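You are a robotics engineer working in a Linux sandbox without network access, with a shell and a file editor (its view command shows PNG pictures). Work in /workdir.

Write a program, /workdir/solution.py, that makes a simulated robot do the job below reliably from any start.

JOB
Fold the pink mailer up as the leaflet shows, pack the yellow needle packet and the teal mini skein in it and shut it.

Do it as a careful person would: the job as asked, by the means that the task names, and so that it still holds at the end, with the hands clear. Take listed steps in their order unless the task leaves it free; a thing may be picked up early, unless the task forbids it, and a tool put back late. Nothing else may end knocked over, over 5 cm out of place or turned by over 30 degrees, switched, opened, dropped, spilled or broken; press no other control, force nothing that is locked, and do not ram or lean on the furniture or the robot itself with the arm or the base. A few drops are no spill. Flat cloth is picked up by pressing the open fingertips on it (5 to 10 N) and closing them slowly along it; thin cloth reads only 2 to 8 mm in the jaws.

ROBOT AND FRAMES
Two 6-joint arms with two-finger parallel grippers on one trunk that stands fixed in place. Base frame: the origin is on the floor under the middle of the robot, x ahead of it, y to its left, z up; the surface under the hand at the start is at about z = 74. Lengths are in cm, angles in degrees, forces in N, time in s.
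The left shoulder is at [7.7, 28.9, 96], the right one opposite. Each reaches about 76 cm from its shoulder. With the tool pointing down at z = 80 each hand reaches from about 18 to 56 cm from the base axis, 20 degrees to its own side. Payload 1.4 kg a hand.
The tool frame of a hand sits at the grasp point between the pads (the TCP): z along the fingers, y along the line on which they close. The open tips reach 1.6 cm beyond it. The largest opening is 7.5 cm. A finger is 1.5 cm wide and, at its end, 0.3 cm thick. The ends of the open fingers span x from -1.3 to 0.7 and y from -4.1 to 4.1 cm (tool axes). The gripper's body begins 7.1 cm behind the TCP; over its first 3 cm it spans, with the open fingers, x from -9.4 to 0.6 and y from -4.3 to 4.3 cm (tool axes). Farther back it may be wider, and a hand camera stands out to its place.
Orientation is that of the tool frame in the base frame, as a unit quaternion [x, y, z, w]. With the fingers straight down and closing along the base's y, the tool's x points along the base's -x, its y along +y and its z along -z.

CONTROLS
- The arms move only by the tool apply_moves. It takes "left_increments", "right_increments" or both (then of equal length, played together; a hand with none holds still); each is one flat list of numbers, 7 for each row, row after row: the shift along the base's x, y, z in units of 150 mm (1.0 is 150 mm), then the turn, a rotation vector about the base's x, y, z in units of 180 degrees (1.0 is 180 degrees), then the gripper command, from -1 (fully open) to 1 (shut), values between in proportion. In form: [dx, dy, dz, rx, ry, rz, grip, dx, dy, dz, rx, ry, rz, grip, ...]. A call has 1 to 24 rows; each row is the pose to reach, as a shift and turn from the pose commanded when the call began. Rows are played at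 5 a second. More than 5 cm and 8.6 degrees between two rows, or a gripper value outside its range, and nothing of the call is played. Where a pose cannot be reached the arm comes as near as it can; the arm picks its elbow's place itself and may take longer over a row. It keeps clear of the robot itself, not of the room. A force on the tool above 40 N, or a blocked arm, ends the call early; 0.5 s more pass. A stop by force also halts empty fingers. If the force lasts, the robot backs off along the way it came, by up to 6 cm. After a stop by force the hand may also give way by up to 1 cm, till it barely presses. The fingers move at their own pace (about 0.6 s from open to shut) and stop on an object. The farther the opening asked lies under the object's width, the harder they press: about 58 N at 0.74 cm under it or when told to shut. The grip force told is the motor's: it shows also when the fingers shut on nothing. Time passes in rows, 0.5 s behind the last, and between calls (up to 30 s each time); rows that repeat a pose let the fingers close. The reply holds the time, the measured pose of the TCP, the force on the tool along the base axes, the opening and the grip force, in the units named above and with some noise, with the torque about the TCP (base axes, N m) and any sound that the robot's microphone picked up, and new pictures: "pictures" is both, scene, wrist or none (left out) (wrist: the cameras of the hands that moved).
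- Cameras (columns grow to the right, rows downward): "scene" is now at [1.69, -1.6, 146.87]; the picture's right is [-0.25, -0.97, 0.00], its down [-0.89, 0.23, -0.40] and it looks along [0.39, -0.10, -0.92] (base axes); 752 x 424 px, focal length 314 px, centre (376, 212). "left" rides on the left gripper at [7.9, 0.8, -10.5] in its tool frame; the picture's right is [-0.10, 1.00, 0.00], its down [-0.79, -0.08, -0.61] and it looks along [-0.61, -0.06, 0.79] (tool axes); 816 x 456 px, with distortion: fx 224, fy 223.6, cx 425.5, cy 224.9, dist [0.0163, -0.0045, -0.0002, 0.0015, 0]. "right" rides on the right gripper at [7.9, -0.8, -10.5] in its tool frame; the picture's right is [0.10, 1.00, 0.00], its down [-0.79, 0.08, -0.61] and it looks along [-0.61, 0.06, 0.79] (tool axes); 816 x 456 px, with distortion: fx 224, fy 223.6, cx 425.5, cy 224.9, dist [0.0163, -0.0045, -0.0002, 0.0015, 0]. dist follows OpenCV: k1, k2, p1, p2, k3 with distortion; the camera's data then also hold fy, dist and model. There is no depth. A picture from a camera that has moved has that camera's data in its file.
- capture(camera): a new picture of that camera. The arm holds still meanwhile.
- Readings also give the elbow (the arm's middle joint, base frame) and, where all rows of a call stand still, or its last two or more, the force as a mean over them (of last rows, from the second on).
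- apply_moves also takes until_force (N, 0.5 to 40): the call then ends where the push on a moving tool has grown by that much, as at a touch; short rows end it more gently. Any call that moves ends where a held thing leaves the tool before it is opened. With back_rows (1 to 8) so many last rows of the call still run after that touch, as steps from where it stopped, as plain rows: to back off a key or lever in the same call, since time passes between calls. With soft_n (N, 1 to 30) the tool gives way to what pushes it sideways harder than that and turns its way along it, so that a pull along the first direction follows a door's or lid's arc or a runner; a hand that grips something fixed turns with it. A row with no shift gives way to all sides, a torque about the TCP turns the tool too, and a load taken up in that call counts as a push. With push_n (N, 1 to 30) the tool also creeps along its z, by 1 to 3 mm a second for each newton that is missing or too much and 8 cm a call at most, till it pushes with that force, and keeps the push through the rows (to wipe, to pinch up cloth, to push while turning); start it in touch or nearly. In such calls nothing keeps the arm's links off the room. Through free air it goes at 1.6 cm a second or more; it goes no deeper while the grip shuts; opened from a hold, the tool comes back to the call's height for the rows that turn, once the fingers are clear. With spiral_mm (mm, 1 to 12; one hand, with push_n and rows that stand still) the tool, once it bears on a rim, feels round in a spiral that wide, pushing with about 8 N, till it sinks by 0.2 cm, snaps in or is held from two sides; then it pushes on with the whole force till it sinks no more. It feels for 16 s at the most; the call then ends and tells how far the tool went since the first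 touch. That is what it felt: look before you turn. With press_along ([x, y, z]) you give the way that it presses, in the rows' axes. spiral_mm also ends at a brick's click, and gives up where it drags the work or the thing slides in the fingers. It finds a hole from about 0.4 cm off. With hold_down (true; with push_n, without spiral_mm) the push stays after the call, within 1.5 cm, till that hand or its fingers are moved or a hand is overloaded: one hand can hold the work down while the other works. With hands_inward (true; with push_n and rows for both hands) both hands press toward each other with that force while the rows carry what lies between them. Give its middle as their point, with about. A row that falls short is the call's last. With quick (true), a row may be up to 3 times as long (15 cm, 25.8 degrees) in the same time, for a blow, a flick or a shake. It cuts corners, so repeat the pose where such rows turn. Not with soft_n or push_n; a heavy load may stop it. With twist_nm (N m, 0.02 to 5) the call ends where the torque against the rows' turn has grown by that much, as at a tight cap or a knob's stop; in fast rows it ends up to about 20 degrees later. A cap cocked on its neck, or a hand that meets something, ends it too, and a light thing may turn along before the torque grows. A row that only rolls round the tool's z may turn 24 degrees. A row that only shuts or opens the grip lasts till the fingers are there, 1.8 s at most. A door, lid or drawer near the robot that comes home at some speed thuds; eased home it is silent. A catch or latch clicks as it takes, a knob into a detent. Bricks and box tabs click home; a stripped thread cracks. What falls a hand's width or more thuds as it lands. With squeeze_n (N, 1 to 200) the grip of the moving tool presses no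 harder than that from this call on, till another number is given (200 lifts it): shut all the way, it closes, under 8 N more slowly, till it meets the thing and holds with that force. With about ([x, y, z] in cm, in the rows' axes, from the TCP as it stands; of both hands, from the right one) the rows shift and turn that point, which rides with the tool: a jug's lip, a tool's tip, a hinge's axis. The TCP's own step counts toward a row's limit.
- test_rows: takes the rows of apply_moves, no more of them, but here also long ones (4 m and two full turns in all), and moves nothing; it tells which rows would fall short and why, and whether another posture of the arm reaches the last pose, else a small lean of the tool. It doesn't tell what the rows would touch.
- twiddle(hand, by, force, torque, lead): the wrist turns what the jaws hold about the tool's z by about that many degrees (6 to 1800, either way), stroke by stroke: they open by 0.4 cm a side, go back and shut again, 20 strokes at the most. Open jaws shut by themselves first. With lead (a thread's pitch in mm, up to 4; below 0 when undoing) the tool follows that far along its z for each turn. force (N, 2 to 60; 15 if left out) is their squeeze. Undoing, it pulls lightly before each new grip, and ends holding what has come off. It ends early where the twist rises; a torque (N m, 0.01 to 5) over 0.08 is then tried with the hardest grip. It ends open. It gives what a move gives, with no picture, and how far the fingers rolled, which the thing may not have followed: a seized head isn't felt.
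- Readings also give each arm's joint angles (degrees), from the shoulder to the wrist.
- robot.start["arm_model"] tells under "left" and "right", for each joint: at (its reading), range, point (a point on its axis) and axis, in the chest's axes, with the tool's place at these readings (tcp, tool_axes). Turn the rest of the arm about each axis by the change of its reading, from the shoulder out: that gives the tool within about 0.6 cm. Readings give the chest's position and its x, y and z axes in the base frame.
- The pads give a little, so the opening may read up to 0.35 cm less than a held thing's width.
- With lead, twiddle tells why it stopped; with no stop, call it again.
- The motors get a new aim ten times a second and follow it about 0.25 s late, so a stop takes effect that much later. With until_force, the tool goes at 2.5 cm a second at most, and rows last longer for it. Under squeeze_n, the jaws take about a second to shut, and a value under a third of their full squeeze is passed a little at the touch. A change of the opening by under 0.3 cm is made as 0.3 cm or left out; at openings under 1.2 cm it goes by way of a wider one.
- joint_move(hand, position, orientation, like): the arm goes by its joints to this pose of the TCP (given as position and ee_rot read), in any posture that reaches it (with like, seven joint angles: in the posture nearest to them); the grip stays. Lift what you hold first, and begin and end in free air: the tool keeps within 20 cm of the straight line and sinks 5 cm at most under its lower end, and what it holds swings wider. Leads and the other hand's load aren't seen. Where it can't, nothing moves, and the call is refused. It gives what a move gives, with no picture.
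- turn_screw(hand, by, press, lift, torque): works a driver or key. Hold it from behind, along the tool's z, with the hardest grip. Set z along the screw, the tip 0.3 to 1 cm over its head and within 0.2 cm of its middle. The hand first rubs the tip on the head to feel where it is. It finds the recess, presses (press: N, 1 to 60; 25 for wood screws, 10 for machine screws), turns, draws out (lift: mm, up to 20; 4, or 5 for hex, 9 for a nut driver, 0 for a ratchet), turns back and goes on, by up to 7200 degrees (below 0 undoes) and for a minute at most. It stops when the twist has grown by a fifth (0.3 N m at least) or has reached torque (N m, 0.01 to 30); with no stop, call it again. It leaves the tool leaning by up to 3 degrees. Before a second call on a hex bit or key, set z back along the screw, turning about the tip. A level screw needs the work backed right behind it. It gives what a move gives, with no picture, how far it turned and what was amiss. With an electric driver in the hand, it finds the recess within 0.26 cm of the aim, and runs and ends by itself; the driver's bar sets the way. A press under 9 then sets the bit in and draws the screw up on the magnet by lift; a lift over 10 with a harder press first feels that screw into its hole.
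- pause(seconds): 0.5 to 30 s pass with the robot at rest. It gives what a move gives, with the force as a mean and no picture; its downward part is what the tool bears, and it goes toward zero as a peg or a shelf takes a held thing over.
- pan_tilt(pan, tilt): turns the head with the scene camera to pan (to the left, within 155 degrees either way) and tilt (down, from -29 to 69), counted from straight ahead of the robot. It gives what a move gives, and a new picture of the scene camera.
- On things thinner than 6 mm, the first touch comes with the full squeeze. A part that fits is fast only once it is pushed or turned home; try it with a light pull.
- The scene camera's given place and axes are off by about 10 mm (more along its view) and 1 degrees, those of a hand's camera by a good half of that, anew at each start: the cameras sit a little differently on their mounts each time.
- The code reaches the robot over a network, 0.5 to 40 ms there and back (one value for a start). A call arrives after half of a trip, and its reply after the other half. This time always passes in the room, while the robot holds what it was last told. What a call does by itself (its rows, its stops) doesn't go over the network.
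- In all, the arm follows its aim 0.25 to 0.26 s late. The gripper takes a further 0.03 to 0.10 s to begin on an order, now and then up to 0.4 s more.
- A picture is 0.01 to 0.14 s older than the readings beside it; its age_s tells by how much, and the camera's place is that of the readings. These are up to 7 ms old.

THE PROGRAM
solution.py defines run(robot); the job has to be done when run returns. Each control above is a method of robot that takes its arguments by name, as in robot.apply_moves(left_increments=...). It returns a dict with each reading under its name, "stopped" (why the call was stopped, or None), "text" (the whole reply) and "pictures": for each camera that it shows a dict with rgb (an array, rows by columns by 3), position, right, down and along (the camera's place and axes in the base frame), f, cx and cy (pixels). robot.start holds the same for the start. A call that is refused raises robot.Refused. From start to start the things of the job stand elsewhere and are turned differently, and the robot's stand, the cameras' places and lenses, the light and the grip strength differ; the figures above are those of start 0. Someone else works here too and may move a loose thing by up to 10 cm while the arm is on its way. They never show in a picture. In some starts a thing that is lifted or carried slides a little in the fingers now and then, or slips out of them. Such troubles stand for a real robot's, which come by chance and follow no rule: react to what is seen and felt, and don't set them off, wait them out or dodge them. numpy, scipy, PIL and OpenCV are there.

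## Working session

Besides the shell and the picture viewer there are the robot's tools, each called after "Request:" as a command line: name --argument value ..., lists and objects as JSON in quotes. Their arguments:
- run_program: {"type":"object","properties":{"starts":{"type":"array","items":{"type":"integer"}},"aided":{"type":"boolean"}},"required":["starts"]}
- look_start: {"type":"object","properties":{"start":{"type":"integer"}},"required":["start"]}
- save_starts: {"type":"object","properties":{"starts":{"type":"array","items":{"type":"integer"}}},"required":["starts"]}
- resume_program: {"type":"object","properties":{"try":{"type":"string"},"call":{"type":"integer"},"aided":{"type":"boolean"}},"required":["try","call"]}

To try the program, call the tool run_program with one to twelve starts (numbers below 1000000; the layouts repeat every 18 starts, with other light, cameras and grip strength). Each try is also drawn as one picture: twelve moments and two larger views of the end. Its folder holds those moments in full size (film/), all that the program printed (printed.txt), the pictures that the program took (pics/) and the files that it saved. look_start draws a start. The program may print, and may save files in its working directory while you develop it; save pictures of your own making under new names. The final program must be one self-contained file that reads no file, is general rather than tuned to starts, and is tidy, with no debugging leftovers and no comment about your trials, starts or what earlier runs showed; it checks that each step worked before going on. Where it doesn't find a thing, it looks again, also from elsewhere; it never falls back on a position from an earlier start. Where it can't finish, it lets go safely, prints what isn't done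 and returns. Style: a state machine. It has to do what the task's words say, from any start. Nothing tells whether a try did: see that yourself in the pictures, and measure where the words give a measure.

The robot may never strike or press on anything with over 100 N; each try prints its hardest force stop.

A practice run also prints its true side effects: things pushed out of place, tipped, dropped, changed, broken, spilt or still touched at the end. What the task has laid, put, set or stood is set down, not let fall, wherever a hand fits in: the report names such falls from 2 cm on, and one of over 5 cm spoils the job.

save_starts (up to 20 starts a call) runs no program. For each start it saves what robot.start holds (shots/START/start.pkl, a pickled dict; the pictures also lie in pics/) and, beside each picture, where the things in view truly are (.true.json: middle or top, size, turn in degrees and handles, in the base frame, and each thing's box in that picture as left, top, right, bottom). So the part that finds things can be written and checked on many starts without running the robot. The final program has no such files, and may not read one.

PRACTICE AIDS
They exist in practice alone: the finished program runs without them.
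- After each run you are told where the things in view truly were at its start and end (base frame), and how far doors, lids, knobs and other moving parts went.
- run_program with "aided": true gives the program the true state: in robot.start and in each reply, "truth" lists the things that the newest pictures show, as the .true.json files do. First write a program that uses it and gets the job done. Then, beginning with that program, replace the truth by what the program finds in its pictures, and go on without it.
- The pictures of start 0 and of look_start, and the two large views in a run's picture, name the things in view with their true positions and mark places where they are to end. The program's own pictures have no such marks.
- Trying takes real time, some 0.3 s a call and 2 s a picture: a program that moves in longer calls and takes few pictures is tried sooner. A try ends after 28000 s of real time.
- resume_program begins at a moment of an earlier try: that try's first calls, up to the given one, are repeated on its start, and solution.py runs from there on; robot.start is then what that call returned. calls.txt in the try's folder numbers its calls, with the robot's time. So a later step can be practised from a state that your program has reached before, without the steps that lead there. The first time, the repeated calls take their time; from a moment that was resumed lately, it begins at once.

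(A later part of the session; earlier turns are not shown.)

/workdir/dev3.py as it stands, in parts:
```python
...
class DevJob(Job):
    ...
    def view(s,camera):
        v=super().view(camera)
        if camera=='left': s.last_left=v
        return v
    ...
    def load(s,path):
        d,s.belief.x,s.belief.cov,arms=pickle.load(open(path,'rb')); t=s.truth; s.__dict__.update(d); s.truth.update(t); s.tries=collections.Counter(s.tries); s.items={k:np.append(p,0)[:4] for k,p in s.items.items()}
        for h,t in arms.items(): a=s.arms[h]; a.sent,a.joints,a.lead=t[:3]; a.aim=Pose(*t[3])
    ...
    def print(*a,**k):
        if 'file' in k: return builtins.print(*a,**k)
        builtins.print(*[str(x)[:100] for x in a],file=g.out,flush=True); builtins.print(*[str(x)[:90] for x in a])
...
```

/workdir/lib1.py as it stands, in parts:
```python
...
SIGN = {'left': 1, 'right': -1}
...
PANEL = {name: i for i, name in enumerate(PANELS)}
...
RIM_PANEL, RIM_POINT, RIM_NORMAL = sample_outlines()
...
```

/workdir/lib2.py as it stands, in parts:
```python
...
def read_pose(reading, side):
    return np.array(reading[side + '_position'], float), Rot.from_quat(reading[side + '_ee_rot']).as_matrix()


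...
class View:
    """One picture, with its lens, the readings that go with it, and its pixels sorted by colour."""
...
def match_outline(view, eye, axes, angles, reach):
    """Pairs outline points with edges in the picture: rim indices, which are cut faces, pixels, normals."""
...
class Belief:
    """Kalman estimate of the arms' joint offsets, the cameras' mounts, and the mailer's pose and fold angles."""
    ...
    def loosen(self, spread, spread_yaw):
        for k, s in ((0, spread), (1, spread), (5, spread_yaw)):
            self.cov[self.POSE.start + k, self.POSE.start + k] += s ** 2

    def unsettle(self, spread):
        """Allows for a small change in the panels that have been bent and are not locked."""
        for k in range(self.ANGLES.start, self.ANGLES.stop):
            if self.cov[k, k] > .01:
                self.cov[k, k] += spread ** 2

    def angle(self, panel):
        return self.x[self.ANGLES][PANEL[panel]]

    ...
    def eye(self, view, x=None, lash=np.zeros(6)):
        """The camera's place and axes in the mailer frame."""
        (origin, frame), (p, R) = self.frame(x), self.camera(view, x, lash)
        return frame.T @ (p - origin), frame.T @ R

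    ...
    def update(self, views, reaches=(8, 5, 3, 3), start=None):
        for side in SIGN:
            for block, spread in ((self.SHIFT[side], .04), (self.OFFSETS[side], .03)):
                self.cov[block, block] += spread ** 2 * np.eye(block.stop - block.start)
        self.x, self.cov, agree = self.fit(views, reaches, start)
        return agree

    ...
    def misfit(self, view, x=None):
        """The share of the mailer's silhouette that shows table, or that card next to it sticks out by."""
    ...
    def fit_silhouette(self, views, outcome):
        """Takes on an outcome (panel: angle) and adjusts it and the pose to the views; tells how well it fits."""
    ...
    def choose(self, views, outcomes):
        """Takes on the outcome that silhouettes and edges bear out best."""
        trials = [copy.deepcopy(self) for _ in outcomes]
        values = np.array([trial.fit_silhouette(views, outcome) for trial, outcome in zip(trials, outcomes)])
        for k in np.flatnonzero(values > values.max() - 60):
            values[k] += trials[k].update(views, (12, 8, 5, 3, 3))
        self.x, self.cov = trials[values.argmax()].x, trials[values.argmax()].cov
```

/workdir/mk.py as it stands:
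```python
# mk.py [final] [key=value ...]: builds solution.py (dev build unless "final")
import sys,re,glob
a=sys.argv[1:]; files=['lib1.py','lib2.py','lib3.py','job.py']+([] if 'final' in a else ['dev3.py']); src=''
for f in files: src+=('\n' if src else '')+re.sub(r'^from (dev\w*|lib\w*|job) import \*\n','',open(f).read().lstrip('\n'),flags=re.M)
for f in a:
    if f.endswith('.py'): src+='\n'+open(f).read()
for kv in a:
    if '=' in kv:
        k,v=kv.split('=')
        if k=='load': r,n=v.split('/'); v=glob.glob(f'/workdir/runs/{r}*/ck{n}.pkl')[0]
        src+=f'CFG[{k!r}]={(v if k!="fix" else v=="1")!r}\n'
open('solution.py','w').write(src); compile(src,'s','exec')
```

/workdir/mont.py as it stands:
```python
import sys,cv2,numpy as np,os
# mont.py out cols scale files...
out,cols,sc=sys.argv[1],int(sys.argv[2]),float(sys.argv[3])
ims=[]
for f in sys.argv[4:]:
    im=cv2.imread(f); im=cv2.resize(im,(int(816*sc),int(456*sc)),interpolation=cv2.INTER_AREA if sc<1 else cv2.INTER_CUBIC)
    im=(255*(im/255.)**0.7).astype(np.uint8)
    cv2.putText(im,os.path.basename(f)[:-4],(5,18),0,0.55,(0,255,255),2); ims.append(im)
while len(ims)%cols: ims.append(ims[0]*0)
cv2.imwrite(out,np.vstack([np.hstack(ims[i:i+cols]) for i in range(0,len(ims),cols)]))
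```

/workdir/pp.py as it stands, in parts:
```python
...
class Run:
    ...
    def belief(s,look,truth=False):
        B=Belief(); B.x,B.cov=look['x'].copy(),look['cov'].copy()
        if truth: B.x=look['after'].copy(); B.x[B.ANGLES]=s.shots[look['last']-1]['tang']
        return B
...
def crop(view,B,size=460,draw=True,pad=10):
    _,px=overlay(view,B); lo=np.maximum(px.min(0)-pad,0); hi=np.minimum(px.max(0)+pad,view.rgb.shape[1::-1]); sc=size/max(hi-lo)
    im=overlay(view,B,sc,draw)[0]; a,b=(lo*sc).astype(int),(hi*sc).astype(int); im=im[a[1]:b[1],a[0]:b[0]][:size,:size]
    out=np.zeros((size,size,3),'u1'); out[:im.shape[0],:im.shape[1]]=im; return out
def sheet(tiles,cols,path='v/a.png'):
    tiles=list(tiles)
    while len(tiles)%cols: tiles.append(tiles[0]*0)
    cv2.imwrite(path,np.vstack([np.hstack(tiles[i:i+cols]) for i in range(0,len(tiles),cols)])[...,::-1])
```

```bash
cd /workdir && cd runs/129_start83/pics && python3 ../../../mont.py ../../../v/a.png 3 0.62 531_left.png 538_left.png 542_left.png 546_left.png 555_left.png 595_left.png 602_left.png 606_left.png 610_left.png 619_left.png 659_left.png 666_left.png
```

```text
(no output)
```

View /workdir/v/a.png

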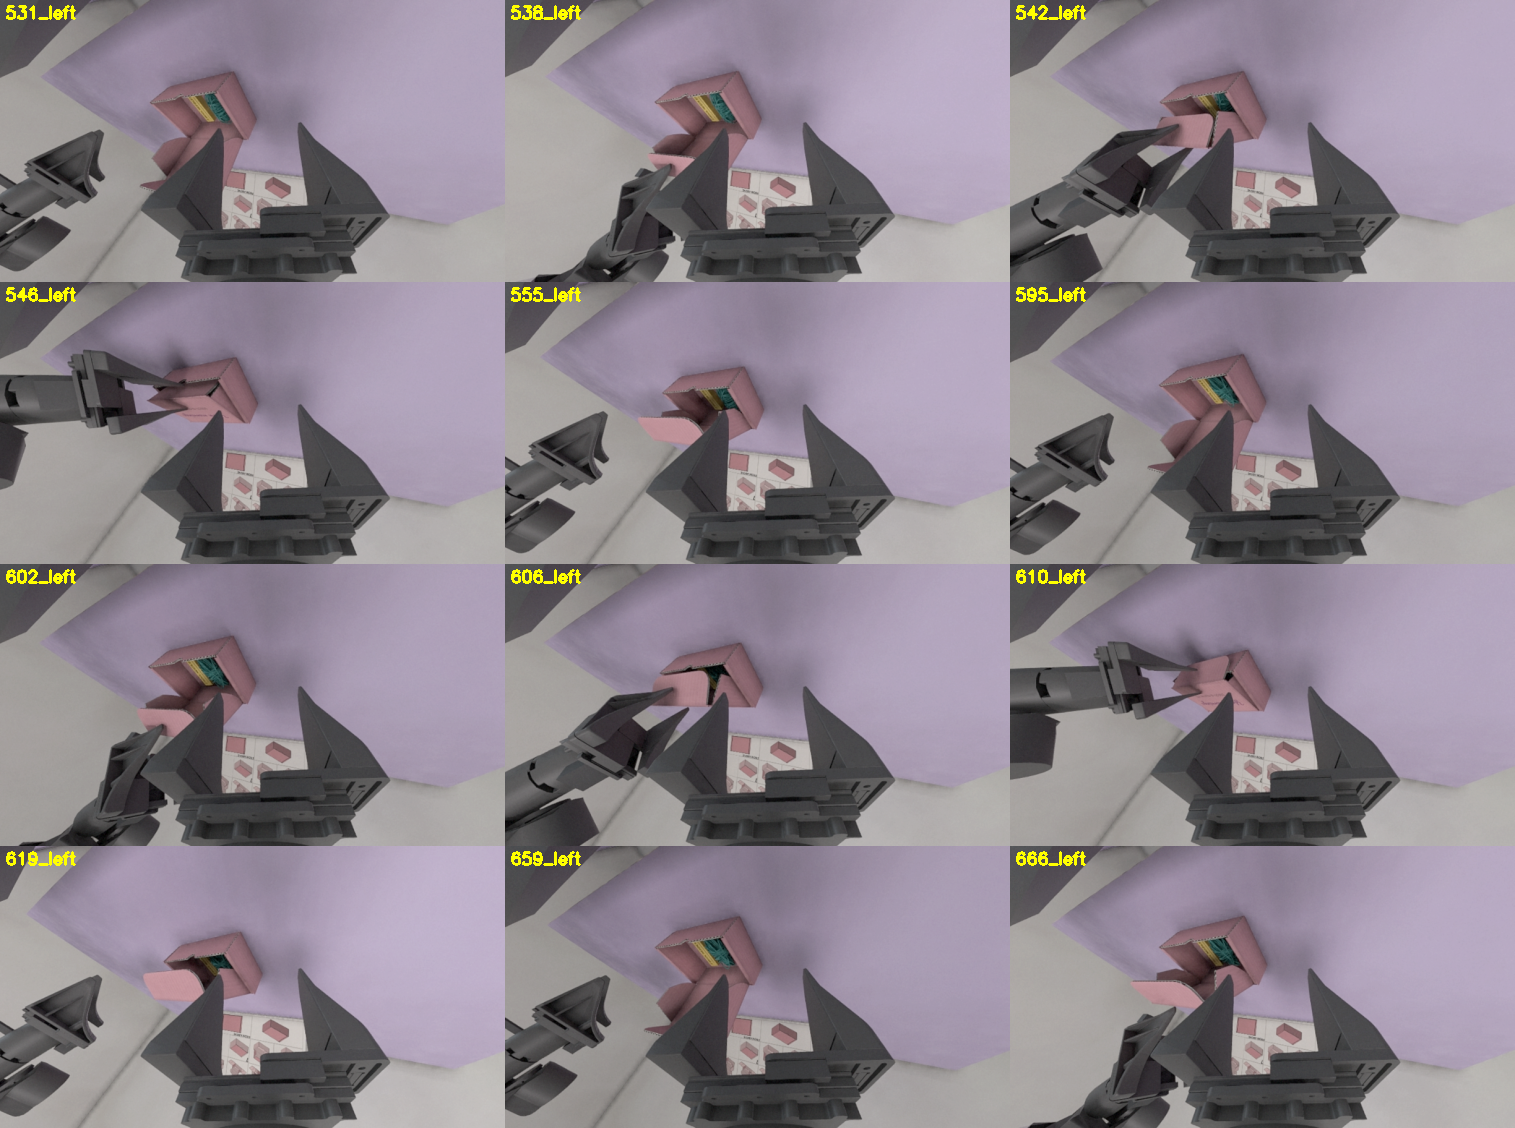

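```bash
cd /workdir && python3 - <<'E'
import cv2,numpy as np
d='runs/129_start83/pics/'
def c(f,x,y,w=190):
    im=cv2.imread(d+f+'.png')[y:y+w,x:x+w]; im=cv2.resize(im,(380,380),interpolation=cv2.INTER_CUBIC); im=(255*(im/255.)**.7).astype('u1'); cv2.putText(im,f,(5,18),0,.55,(0,255,255),2); return im
r1=[c('542_left',240,90),c('546_left',240,90),c('606_left',240,90),c('610_left',240,90)]
r2=[c('543_scene',315,160,130),c('547_scene',315,160,130),c('607_scene',315,160,130),c('611_scene',315,160,130)]
r3=[c('603_scene',315,140,130),c('667_scene',315,140,150),c('674_scene',315,160,150),c('687_scene',315,160,150)]
cv2.imwrite('v/a.png',np.vstack([np.hstack(r) for r in (r1,r2,r3)]))
E
```

```text
(no output)
```

View /workdir/v/a.png

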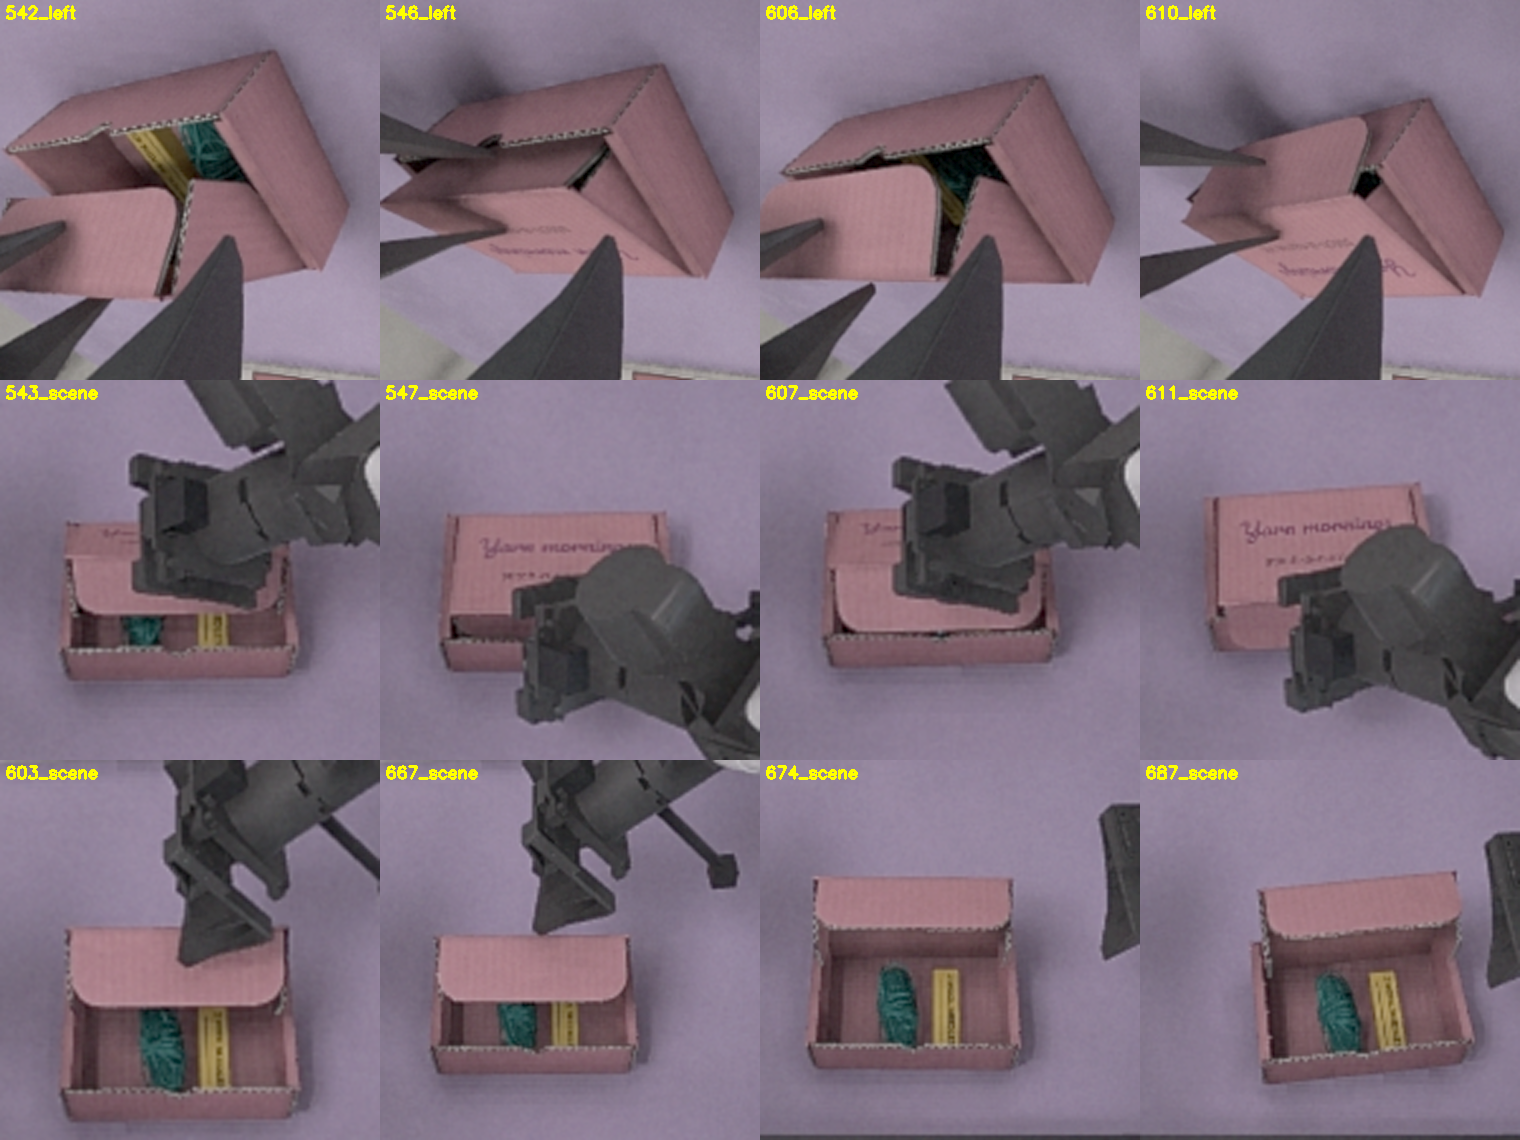

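```bash
cd /workdir && for r in runs/128_start* runs/127_start6[34] ; do echo $r; awk '/^== .* shut/{p=1} p' $r/log.txt | grep -E "mid|misfit" | tr -d '\n' | cut -c1-420; echo; done; awk '/^== .* shut/{p=1} p' runs/128_start75/log.txt | cut -c1-220
```

```text
runs/128_start71
 mid err[-0.3 0. -0. ]   misfit 0.019 mid err[-0.4 0. 0.3]   misfit 0.007 mid err[-0.4 0.1 0.8] lid=75/72  misfit 0.002

runs/128_start72
 mid err[ 0.3 -0.1 -0.6] LW=97/92  misfit 0.021 mid err[ 0.3 -0.1 -0.5] LW=97/92  misfit 0.013 mid err[ 0.4 -0.1 0.3] flap=119/115 LW=97/92  misfit 0.003

runs/128_start73
 mid err[-0.1 -0.4 1.3]   misfit 0.015 mid err[-0.2 -0.4 1.1]   misfit 0.010 mid err[-0.3 -0.4 1.2]   misfit 0.006

runs/128_start74
 mid err[ 0.2 -0.3 -0.7]   misfit 0.035 mid err[ 0.1 -0.3 -0.3]   misfit 0.008 mid err[ 0. -0.2 -0.1] lid=75/72  misfit 0.003

runs/128_start75
 mid err[-0. -0.2 0.3]   misfit 0.036 mid err[ 0. -0.1 0.6] flap=115/118  misfit 0.011 mid err[-0. -0.1 0.6] lid=74/71  misfit 0.008

runs/128_start76
 mid err[-0.2 -0.4 0.4]   misfit 0.028 mid err[-0.2 -0.3 0.9] lid=47/44  misfit 0.004 BAD mid err[-0.3 -0.3 -0.2] lid=73/70 flap=120/110  misfit 0.003

runs/128_start77
 mid err[-0.2 0.6 0.2]   misfit 0.031 mid err[-0.2 0.6 0.6]   misfit 0.006 BAD mid err[-0.3 0.6 -0.2] lid=75/72 flap=119/108  misfit 0.002

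runs/128_start78
 BAD mid err[ 0.1 -0.1 -0.1] RW=104/95  misfit 0.056 BAD mid err[ 0.1 -0. -0.4] flap=117/122 RW=104/95  misfit 0.009 BAD mid err[ 0.1 -0. 0.2] RW=104/95  misfit 0.004

runs/128_start79
 BAD mid err[-0.5 -0.1 -0.2] LW=101/94  misfit 0.046 BAD mid err[-0.5 -0.1 -0. ] flap=113/117 LW=100/94  misfit 0.013 BAD mid err[-0.7 -0.1 -0.1] lid=74/72 flap=118/115 LW=100/94  misfit 0.006

runs/128_start80
 BAD mid err[ 0.5 -0.5 0.3] RW=99/93  misfit 0.047 BAD mid err[ 0.5 -0.4 0.1] flap=116/120 RW=99/93  misfit 0.017 BAD mid err[ 0.5 -0.5 -0.6] RW=99/93  misfit 0.009

runs/127_start63
 mid err[ 0.1 -1.4 -0.4]   misfit 0.021 mid err[ 0.1 -1.4 -0.5]   misfit 0.004 mid err[-0. -1.3 0.2] lid=74/71  misfit 0.003

runs/127_start64

== 470 shut [ 36.7   0.3 -90. ] front=90 back=89 lid=-6 flap=60 RW=95 LW=93 t=970
 471 shut:18 R[0. 3.8 22.7] e[0. 0. -0.1] f[-1 -2 -2] w7.2 
 glance err[ 0.3 -0.1 0.3] RW=97/95
 474 shut:24 R[0.1 1.1 16.9] e[0.1 -0.2 -0.4] f[1 0 4] w6.9 back=91 lid=6 flap=105 
 mid err[-0. -0.2 0.3] 
  misfit 0.036
 478 shut:24 R[-0. -3.5 11.2] e[-0. -0.3 -0.1] f[0 0 4] w4.4 lid=42 flap=118 
 mid err[ 0. -0.1 0.6] flap=115/118
  misfit 0.011
 482 shut:24 R[0. -4.4 6.1] e[0. -0.2 -0.2] f[1 -2 7] w4.3 [37.4 0.6 -90. ] lid=72 flap=116 
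 mid err[-0. -0.1 0.6] lid=74/71
  misfit 0.008
 486 push_lid_home:1 R[0.4 -0.9 6.5] e[0.4 0.2 -0.4] f[-1 1 4] w7.5 [37.7 0.6 -91. ] lid=91 flap=89 
 487 bear_down:4 R[0.3 -1. 6.3] e[0.3 0.1 -0.3] f[5 -4 14] w7.5 
 488 bear_down:4 R[0.3 -1. 6.3] e[0.3 0.1 -0.5] f[3 -2 10] w7.5 
 489 push_lid_home:3 
 490 push_lid_home:4 R[-0.1 -1. 11.6] e[-0.1 0.1 0. ] f[0 -1 -1] w7.5 
 491 withdraw:4 L[-19.1 -4.9 14. ] e[-0.1 -0. -0. ] f[1 -2 -1] w7.5 
 492 withdraw:4 R[18.9 -4.9 14. ] e[-0.1 0.3 -0. ] f[-1 -1 0] w7.5 
 review err[ 0.1 -0.1 0.1] lid=87/92 flap=85/88
Done: the mailer is folded, packed and shut.
== end 496 [ 37.7   0.5 -91. ] base=0 front=89 back=91 lid=92 flap=88 RFE=90 RBE=90 RO=90 RT=90 RI=90 RW=94 LFE=90 LBE=90 LO=90 LT=91 LI=89 LW=93 t=1021 cpu=25
```

```bash
cd /workdir && ls runs/129_start90/pics/*.png | tail -34 | xargs -n1 basename | tr '\n' ' '; python3 mk.py fix=0
```

```text
437_scene.png 438_left.png 439_right.png 442_right.png 448_left.png 461_scene.png 462_left.png 463_right.png 466_left.png 471_scene.png 480_scene.png 481_left.png 482_right.png 485_right.png 490_scene.png 499_scene.png 500_left.png 501_right.png 504_right.png 507_left.png 508_scene.png 515_scene.png 516_left.png 517_right.png 520_right.png 523_left.png 524_scene.png 527_left.png 528_scene.png 531_left.png 532_scene.png 542_scene.png 543_left.png 544_right.png 
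```

Request:
run_program --starts '[83]' --aided true

```text
start 83: the program ran to its end; ended at 1038 s after 502 calls; force stops 0; side effects: none; picture: runs/130_start83/film.png
truly, at the start (base frame, cm): pink mailer middle [45.9, 5.2, 74.1], turned -154.0 degrees; yellow needle packet middle [40.9, -27.5, 74.8], turned -150.0 degrees; pink mailer inside top [46.1, 4.8, 74.3], turned -154.0 degrees; teal mini skein middle [41.2, 26.1, 75.7], turned -36.0 degrees; pink mailer right inner wall middle [28.4, -3.2, 74.1], turned to 0.0 degrees (shut 90.0, open 0.0); pink mailer right wall top middle [31.5, -1.7, 74.1], turned to 0.0 degrees (shut 90.0, open 0.0); pink mailer right outer wall middle [34.6, -0.2, 74.1], turned to -0.0 degrees (shut 90.0, open 0.0); pink mailer right back ear middle [39.3, -7.9, 74.1], turned to 0.0 degrees (shut 90.0, open 0.0); pink mailer right front ear middle [31.6, 8.2, 74.1], turned to -0.0 degrees (shut 90.0, open 0.0); pink mailer right lid wing middle [44.2, -15.6, 74.1], turned to 0.0 degrees (shut 90.0, open 0.0); pink mailer back wall middle [49.8, -3.0, 74.1], turned to -0.0 degrees (shut 90.0, open 0.0); pink mailer front wall middle [42.0, 13.3, 74.1], turned to 0.0 degrees (shut 90.0, open 0.0); pink mailer lid middle [53.6, -11.0, 74.1], turned to -0.0 degrees (shut 90.0, open 0.0); pink mailer tuck flap middle [57.3, -18.7, 74.1], turned to -0.0 degrees (shut 90.0, open 0.0); pink mailer left back ear middle [60.2, 2.2, 74.1], turned to 0.0 degrees (shut 90.0, open 0.0); pink mailer left outer wall middle [57.2, 10.6, 74.1], turned to -0.0 degrees (shut 90.0, open 0.0)
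truly, at the end (base frame, cm): pink mailer left wall top middle [37.1, 9.2, 80.4], turned to 90.5 degrees (shut 90.0, open 0.0); pink mailer right wall top middle [37.9, -8.9, 80.5], turned to 89.6 degrees (shut 90.0, open 0.0); pink mailer left outer wall middle [37.1, 9.5, 77.3], turned to 89.6 degrees (shut 90.0, open 0.0); pink mailer right outer wall middle [37.9, -9.2, 77.3], turned to 89.6 degrees (shut 90.0, open 0.0); pink mailer left lid wing middle [37.2, 8.3, 77.9], turned to 91.4 degrees (shut 90.0, open 0.0); pink mailer left inner wall middle [37.1, 8.8, 77.3], turned to 88.8 degrees (shut 90.0, open 0.0); pink mailer right lid wing middle [37.9, -8.0, 77.9], turned to 92.4 degrees (shut 90.0, open 0.0); pink mailer right inner wall middle [37.9, -8.5, 77.4], turned to 89.7 degrees (shut 90.0, open 0.0); pink mailer lid middle [37.5, 0.1, 80.2], turned to 91.2 degrees (shut 90.0, open 0.0); pink mailer front wall middle [31.6, -0.1, 77.3], turned to 89.3 degrees (shut 90.0, open 0.0); pink mailer tuck flap middle [31.9, -0.1, 77.2], turned to 88.4 degrees (shut 90.0, open 0.0); pink mailer back wall middle [43.3, 0.4, 77.3], turned to 91.1 degrees (shut 90.0, open 0.0)
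truly, parts that move: pink mailer right inner wall turns from 90 (shut) to 0 (open) degrees: 0 at the start, 0 to 111.9 on the way, 89.7 at the end; pink mailer right wall top turns from 90 (shut) to 0 (open) degrees: 0 at the start, -1.2 to 91.2 on the way, 89.6 at the end; pink mailer right outer wall turns from 90 (shut) to 0 (open) degrees: -0 at the start, -0.2 to 90 on the way, 89.6 at the end; pink mailer right back ear turns from 90 (shut) to 0 (open) degrees: 0 at the start, -9.2 to 138.8 on the way, 89.5 at the end; pink mailer right front ear turns from 90 (shut) to 0 (open) degrees: -0 at the start, -13.4 to 143.5 on the way, 89.5 at the end; pink mailer right lid wing turns from 90 (shut) to 0 (open) degrees: 0 at the start, 0 to 162.4 on the way, 92.4 at the end; pink mailer back wall turns from 90 (shut) to 0 (open) degrees: -0 at the start, -0.1 to 141.3 on the way, 91.1 at the end; pink mailer front wall turns from 90 (shut) to 0 (open) degrees: 0 at the start, 0 to 141.3 on the way, 89.3 at the end
Done: the mailer is folded, packed and shut.
```

```bash
cd /workdir && cat > t21.py <<'E'
from pp import *
R=Run('130_start83')
def foreign(R,path):
    j=json.load(open(path+'.json')); cam=path.split('_')[-1]; rgb=cv2.imread(path+'.png')[...,::-1].copy()
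    h=[h for h in R.shots if h['camera']==cam][-1]; rd=dict(h['reading'])
    if cam in SIGN:
        A=lambda p:Rot.from_matrix(np.c_[p['right'],p['down'],p['along']]).as_matrix()
        p,Rr=read_pose(rd,cam); M=Rr.T@A(h['pic']); t=Rr.T@(np.array(h['pic']['position'])-p)
        R2=A(j)@M.T; rd[cam+'_ee_rot']=Rot.from_matrix(R2).as_quat(); rd[cam+'_position']=np.array(j['position'])-R2@t
    return View(cam,dict(h['pic'],**j,rgb=rgb),rd,R.looks[-1]['gains'][cam])
def show(B,t): print(t,B.x[B.POSE][[0,1,5]],{n:round(B.angle(n),1) for n in('back','lid','flap','left wing','right wing')})
if __name__=='__main__':
    k=[i for i,l in enumerate(R.looks) if l['state']==('shut',)][0]; B=R.belief(R.looks[k]); show(B,'start')
    d='runs/129_start83/pics/'; V=lambda n:foreign(R,d+n)
    B.loosen(1,3); B.unsettle(3); B.choose([V('530_scene'),V('531_left'),V('532_right')],[{'lid':-5,'flap':60}]); show(B,'review')
    lid=B.angle('back')+B.angle('lid')-90; tiles=[]
    for a,b,(l,f) in (('538_left','539_scene',(lid+9,98)),('542_left','543_scene',(40,118)),('546_left','547_scene',(69,120))):
        views=[V(a),V(b)]; outs=[{'lid':l,'flap':f},{'lid':l/2+10,'flap':68}]
        for o in outs:
            T=copy.deepcopy(B); v=T.fit_silhouette(views,o); show(T,f'   sil {v:.0f}'); n=T.update(views,(12,8,5,3,3)); show(T,f'   edge {n} misfit {T.misfit(views[0]):.3f}')
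        B.choose(views,outs); show(B,a); print(B.misfit(views[0])); tiles+=[crop(v,B,380) for v in views]
    sheet(tiles,3)
E
python3 t21.py; awk '/^== .* shut/{p=1} p' runs/130_start83/log.txt | cut -c1-220 | head -16
```

```text
start [ 38.   -0.2 -85.6] {'back': np.float64(89.9), 'lid': np.float64(-2.5), 'flap': np.float64(57.3), 'left wing': np.float64(92.4), 'right wing': np.float64(94.7)}
review [ 36.9   0.2 -89.2] {'back': np.float64(89.2), 'lid': np.float64(-3.3), 'flap': np.float64(61.4), 'left wing': np.float64(92.3), 'right wing': np.float64(94.8)}
   sil 618 [ 36.9   0.1 -88.7] {'back': np.float64(89.2), 'lid': np.float64(10.9), 'flap': np.float64(99.5), 'left wing': np.float64(92.3), 'right wing': np.float64(94.8)}
   edge 406 misfit 0.069 [ 36.9   0.2 -89.1] {'back': np.float64(89.1), 'lid': np.float64(10.0), 'flap': np.float64(101.8), 'left wing': np.float64(92.4), 'right wing': np.float64(94.5)}
   sil 611 [ 37.1   0.1 -89.7] {'back': np.float64(89.2), 'lid': np.float64(12.4), 'flap': np.float64(63.5), 'left wing': np.float64(92.3), 'right wing': np.float64(94.8)}
   edge 387 misfit 0.078 [ 36.9   0.2 -89.2] {'back': np.float64(89.1), 'lid': np.float64(10.3), 'flap': np.float64(64.5), 'left wing': np.float64(92.4), 'right wing': np.float64(94.6)}
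538_left [ 36.9   0.2 -89.1] {'back': np.float64(89.1), 'lid': np.float64(10.0), 'flap': np.float64(101.8), 'left wing': np.float64(92.4), 'right wing': np.float64(94.5)}
0.06925418569254185
   sil 499 [ 36.9  -0.  -89.1] {'back': np.float64(89.1), 'lid': np.float64(46.0), 'flap': np.float64(118.0), 'left wing': np.float64(92.4), 'right wing': np.float64(94.5)}
   edge 364 misfit 0.013 [ 36.9   0.2 -89.2] {'back': np.float64(89.5), 'lid': np.float64(44.1), 'flap': np.float64(117.7), 'left wing': np.float64(92.5), 'right wing': np.float64(94.6)}
   sil 492 [ 36.9   0.1 -88.1] {'back': np.float64(89.1), 'lid': np.float64(45.0), 'flap': np.float64(111.5), 'left wing': np.float64(92.4), 'right wing': np.float64(94.5)}
   edge 368 misfit 0.013 [ 36.9   0.2 -88.9] {'back': np.float64(89.3), 'lid': np.float64(44.2), 'flap': np.float64(111.1), 'left wing': np.float64(92.4), 'right wing': np.float64(94.5)}
542_left [ 36.9   0.2 -89.2] {'back': np.float64(89.5), 'lid': np.float64(44.1), 'flap': np.float64(117.7), 'left wing': np.float64(92.5), 'right wing': np.float64(94.6)}
0.012898330804248861
   sil 451 [ 37.5   0.3 -91.2] {'back': np.float64(89.5), 'lid': np.float64(73.5), 'flap': np.float64(120.0), 'left wing': np.float64(92.5), 'right wing': np.float64(94.6)}
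   edge 288 misfit 0.008 [ 37.6   0.3 -89.9] {'back': np.float64(89.6), 'lid': np.float64(73.9), 'flap': np.float64(119.3), 'left wing': np.float64(92.6), 'right wing': np.float64(94.6)}
   sil 444 [ 37.6   0.4 -89.2] {'back': np.float64(89.5), 'lid': np.float64(74.5), 'flap': np.float64(90.5), 'left wing': np.float64(92.5), 'right wing': np.float64(94.6)}
   edge 288 misfit 0.012 [ 37.6   0.3 -89.5] {'back': np.float64(89.5), 'lid': np.float64(74.0), 'flap': np.float64(90.5), 'left wing': np.float64(92.5), 'right wing': np.float64(94.6)}
546_left [ 37.6   0.3 -89.9] {'back': np.float64(89.6), 'lid': np.float64(73.9), 'flap': np.float64(119.3), 'left wing': np.float64(92.6), 'right wing': np.float64(94.6)}
0.00834403080872914
== 476 shut [ 37.2   0.1 -85. ] front=90 back=89 lid=-2 flap=55 RW=92 LW=91 t=985
 477 shut:18 R[-0. 2.9 23. ] e[-0. -0.1 0. ] f[0 -2 -1] w7.2 
 glance err[ 0.9 -0.2 -0.7] 
 480 shut:24 R[0.1 0.1 16.6] e[0.1 -0.3 -0.3] f[2 -3 3] w6.9 back=91 lid=8 flap=103 
 mid err[ 0.7 -0.3 -0.7] 
  misfit 0.080
 484 shut:24 R[0. -3.5 11.4] e[0. -0.3 0.1] f[0 0 5] w4.3 lid=40 flap=120 
 mid err[ 0.7 -0.2 -0.6] 
  misfit 0.017
 488 shut:24 R[0.1 -4.5 6. ] e[0.1 -0.3 -0.2] f[1 -2 7] w4.3 [37.6 0.2 -86. ] lid=72 flap=118 
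 mid err[ 0.7 -0.2 -0.1] lid=75/72
  misfit 0.011
 492 push_lid_home:1 R[0.5 -1.1 6.5] e[0.5 -0. -0.3] f[0 1 4] w7.5 [37.6 0.2 -87. ] lid=91 flap=89 
 493 bear_down:4 R[0.4 -1.2 6.3] e[0.4 -0.1 -0.3] f[2 -2 14] w7.5 
 494 bear_down:4 R[0.4 -1.2 6.4] e[0.4 -0.1 -0.4] f[2 -1 10] w7.5 
 495 push_lid_home:3 
```

```bash
cd /workdir && python3 - <<'E'
import cv2,numpy as np
d='runs/129_start90/pics/'
def c(f,x,y,w=190):
    im=cv2.imread(d+f+'.png')[y:y+w,x:x+w]; im=cv2.resize(im,(380,380),interpolation=cv2.INTER_CUBIC); im=(255*(im/255.)**.7).astype('u1'); cv2.putText(im,f,(5,18),0,.55,(0,255,255),2); return im
r1=[c('507_left',190,90,240),c('508_scene',300,120,170),c('523_left',190,90,240),c('524_scene',300,120,170)]
cv2.imwrite('v/a.png',np.hstack(r1))
E
```

```text
(no output)
```

View /workdir/v/a.png

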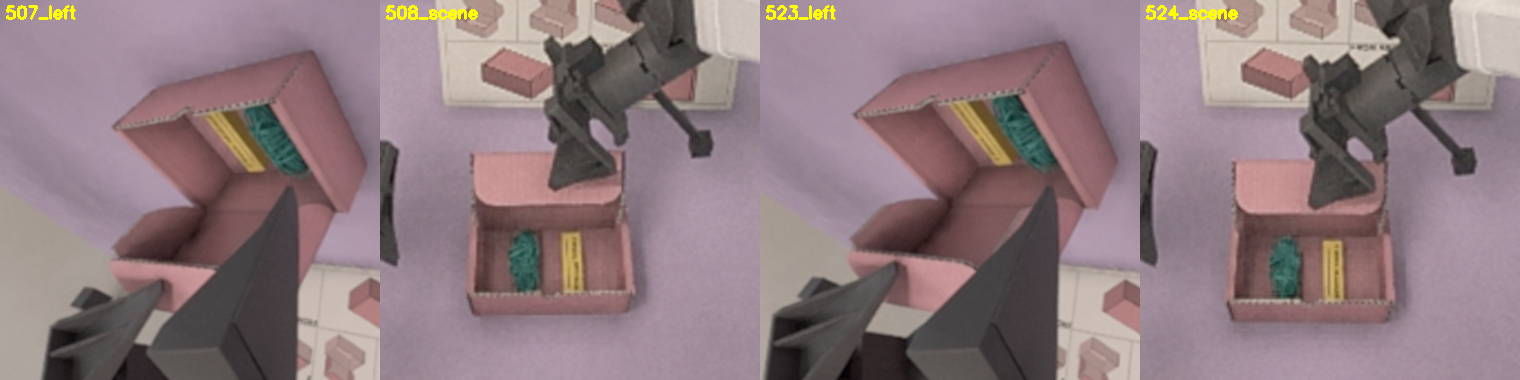

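```bash
cd /workdir && cat > t22.py <<'E'
from t21 import *
import sys
def rim(B,views,reach=3):
    A=B.x[B.ANGLES].copy(); A[PANEL['flap']]=120; out=[]
    for v in views:
        i,cut,*_=match_outline(v,*B.eye(v),A,reach)
        out.append(int(np.sum(cut[:,0]&(RIM_PANEL[i]==PANEL['front'])&(abs(RIM_POINT[i,0]+4.2)<3)&(RIM_POINT[i,1]<-12))))
    return out
def S(B): return f"{B.x[B.POSE][[0,1,5]]} lid={B.angle('lid'):.0f} flap={B.angle('flap'):.0f}"
k=[i for i,l in enumerate(R.looks) if l['state']==('shut',)][0]
d='runs/129_start83/pics/'; V=lambda n:foreign(R,d+n)
for n0,ns in ((530,(538,542,546)),(594,(602,606,610)),(658,(666,))):
    B=R.belief(R.looks[k]); B.loosen(1,3); B.unsettle(3); B.choose([V(f'{n0}_scene'),V(f'{n0+1}_left'),V(f'{n0+2}_right')],[{'lid':-5,'flap':60}]); print('review',S(B))
    lid=B.angle('back')+B.angle('lid')-90
    for n,(l,f) in zip(ns,((lid+9,98),(40,118),(69,120))):
        views=[V(f'{n}_left'),V(f'{n+1}_scene')]; outs=[{'lid':l,'flap':f},{'lid':l/2+10,'flap':68}]
        for o in outs:
            T=copy.deepcopy(B); v=T.fit_silhouette(views,o); m=T.update(views,(12,8,5,3,3)); print(f'      {v:.0f}+{m}={v+m:.0f}',S(T))
        B.choose(views,outs); print(' ',n,S(B),[round(B.misfit(v),3) for v in views],rim(B,views))
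for name in sorted(glob.glob('runs/12[78]_start*'))+['runs/130_start83']:
    try: Q=Run(name[5:])
    except: continue
    ks=[k for k,h in enumerate(Q.shots) if h['tag'].startswith('follows')]; o=[]
    for k in ks[::2]:
        B=Belief(); B.x=Q.shots[k+2]['x'].copy(); views=[Q.view(k),Q.view(k+1)]
        o.append((np.round([B.misfit(v) for v in views],2).tolist(),rim(B,views)))
    if o: print(name[5:],o)
E
python3 t22.py
```

```text
review [ 36.9   0.2 -89.2] lid=-3 flap=61
      618+406=1024 [ 36.9   0.2 -89.1] lid=10 flap=102
      611+387=998 [ 36.9   0.2 -89.2] lid=10 flap=64
  538 [ 36.9   0.2 -89.1] lid=10 flap=102 [np.float64(0.069), np.float64(0.001)] [4, 4]
      499+364=863 [ 36.9   0.2 -89.2] lid=44 flap=118
      492+368=860 [ 36.9   0.2 -88.9] lid=44 flap=111
  542 [ 36.9   0.2 -89.2] lid=44 flap=118 [np.float64(0.013), np.float64(0.0)] [4, 4]
      451+288=739 [ 37.6   0.3 -89.9] lid=74 flap=119
      444+288=732 [ 37.6   0.3 -89.5] lid=74 flap=91
  546 [ 37.6   0.3 -89.9] lid=74 flap=119 [np.float64(0.008), np.float64(0.0)] [9, 3]
review [ 36.6   0.2 -89.6] lid=-2 flap=62
      606+403=1009 [ 36.7   0.2 -89.6] lid=19 flap=98
      606+411=1017 [ 36.7   0.2 -89.5] lid=19 flap=98
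  602 [ 36.7   0.2 -89.5] lid=19 flap=98 [np.float64(0.058), np.float64(0.0)] [2, 7]
      456+350=806 [ 38.1   0.2 -88.6] lid=53 flap=94
      455+353=808 [ 38.1   0.2 -88.6] lid=53 flap=93
  606 [ 38.1   0.2 -88.6] lid=53 flap=93 [np.float64(0.013), np.float64(0.0)] [5, 2]
      427+265=692 [ 39.9   0.3 -85.7] lid=82 flap=120
      421+287=708 [ 39.9   0.3 -85.6] lid=82 flap=83
  610 [ 39.9   0.3 -85.6] lid=82 flap=83 [np.float64(0.024), np.float64(0.0)] [0, 0]
review [ 36.5   0.3 -89.8] lid=-3 flap=64
      596+428=1024 [ 36.5   0.3 -89.9] lid=32 flap=67
      593+384=977 [ 36.5   0.3 -89.9] lid=34 flap=63
  666 [ 36.5   0.3 -89.9] lid=32 flap=67 [np.float64(0.028), np.float64(0.0)] [2, 7]
127_start63 [([0.02, 0.0], [5, 4]), ([0.0, 0.0], [4, 4]), ([0.0, 0.0], [10, 4])]
127_start65 [([0.05, 0.0], [4, 4]), ([0.01, 0.0], [4, 4]), ([0.01, 0.0], [10, 7])]
127_start67 [([0.03, 0.0], [4, 5]), ([0.02, 0.0], [5, 4]), ([0.01, 0.0], [9, 5])]
128_start71 [([0.02, 0.0], [4, 5]), ([0.01, 0.0], [3, 2]), ([0.0, 0.0], [10, 5])]
128_start72 [([0.02, 0.0], [6, 4]), ([0.01, 0.0], [6, 5]), ([0.0, 0.0], [9, 6])]
128_start73 [([0.01, 0.0], [4, 4]), ([0.01, 0.0], [4, 4]), ([0.01, 0.0], [10, 7])]
128_start74 [([0.03, 0.0], [5, 5]), ([0.01, 0.0], [5, 5]), ([0.0, 0.0], [10, 6])]
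128_start75 [([0.04, 0.0], [5, 5]), ([0.01, 0.0], [4, 5]), ([0.01, 0.0], [10, 7])]
128_start76 [([0.03, 0.0], [5, 4]), ([0.0, 0.0], [5, 3]), ([0.0, 0.0], [10, 7])]
128_start77 [([0.03, 0.0], [4, 4]), ([0.01, 0.0], [3, 4]), ([0.0, 0.0], [9, 1])]
128_start78 [([0.06, 0.0], [7, 5]), ([0.01, 0.0], [9, 4]), ([0.0, 0.0], [10, 7])]
128_start79 [([0.05, 0.0], [4, 5]), ([0.01, 0.0], [3, 5]), ([0.01, 0.0], [9, 6])]
128_start80 [([0.05, 0.0], [6, 5]), ([0.02, 0.0], [6, 5]), ([0.01, 0.0], [10, 7])]
130_start83 [([0.08, 0.0], [6, 4]), ([0.02, 0.0], [5, 4]), ([0.01, 0.0], [10, 8])]
```

```bash
cd /workdir && cat > t23.py <<'E'
from pp import *
def rim(B,views,reach=3):
    A=B.x[B.ANGLES].copy(); A[PANEL['flap']]=120; out=[]
    for v in views:
        i,cut,*_=match_outline(v,*B.eye(v),A,reach)
        out.append(int(np.sum(cut[:,0]&(RIM_PANEL[i]==PANEL['front'])&(abs(abs(RIM_POINT[i,0])-4.2)<3)&(RIM_POINT[i,1]<-12))))
    return out
tiles=[]
for name in sorted(glob.glob('runs/12[78]_start*')+glob.glob('runs/110_start*'))+['runs/130_start83']:
    try: Q=Run(name[5:])
    except: continue
    for l in Q.looks:
        if l['kind']=='review' and l['state']==('shut',):
            B=Belief(); B.x=l['after']; views=[Q.view(k) for k in range(l['first'],l['last'])]
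            print(name[5:],round(B.angle('lid')),round(B.angle('flap')),rim(B,views))
            if name[-2:] in('71','77'): tiles+=[crop(v,B,400,False) for v in views]
sheet(tiles,3)
E
python3 t23.py
```

```text
110_start56 87 85 [20, 20, 20]
110_start57 92 84 [19, 20, 20]
110_start58 14 62 [10, 17, 13]
110_start58 93 84 [15, 19, 20]
110_start59 86 86 [16, 20, 20]
110_start60 86 85 [18, 19, 20]
110_start61 87 85 [17, 20, 19]
110_start62 20 61 [9, 14, 14]
110_start62 92 84 [15, 20, 20]
127_start63 87 85 [20, 19, 19]
127_start65 87 85 [12, 19, 20]
127_start67 87 85 [20, 19, 19]
128_start71 86 85 [16, 19, 19]
128_start72 87 85 [14, 19, 20]
128_start73 87 85 [11, 19, 20]
128_start74 87 85 [14, 19, 19]
128_start75 87 85 [14, 19, 19]
128_start76 87 84 [19, 19, 19]
128_start77 87 85 [14, 19, 19]
128_start78 86 85 [13, 19, 20]
128_start79 87 85 [13, 19, 20]
128_start80 87 85 [14, 19, 20]
130_start83 87 85 [14, 20, 19]
```

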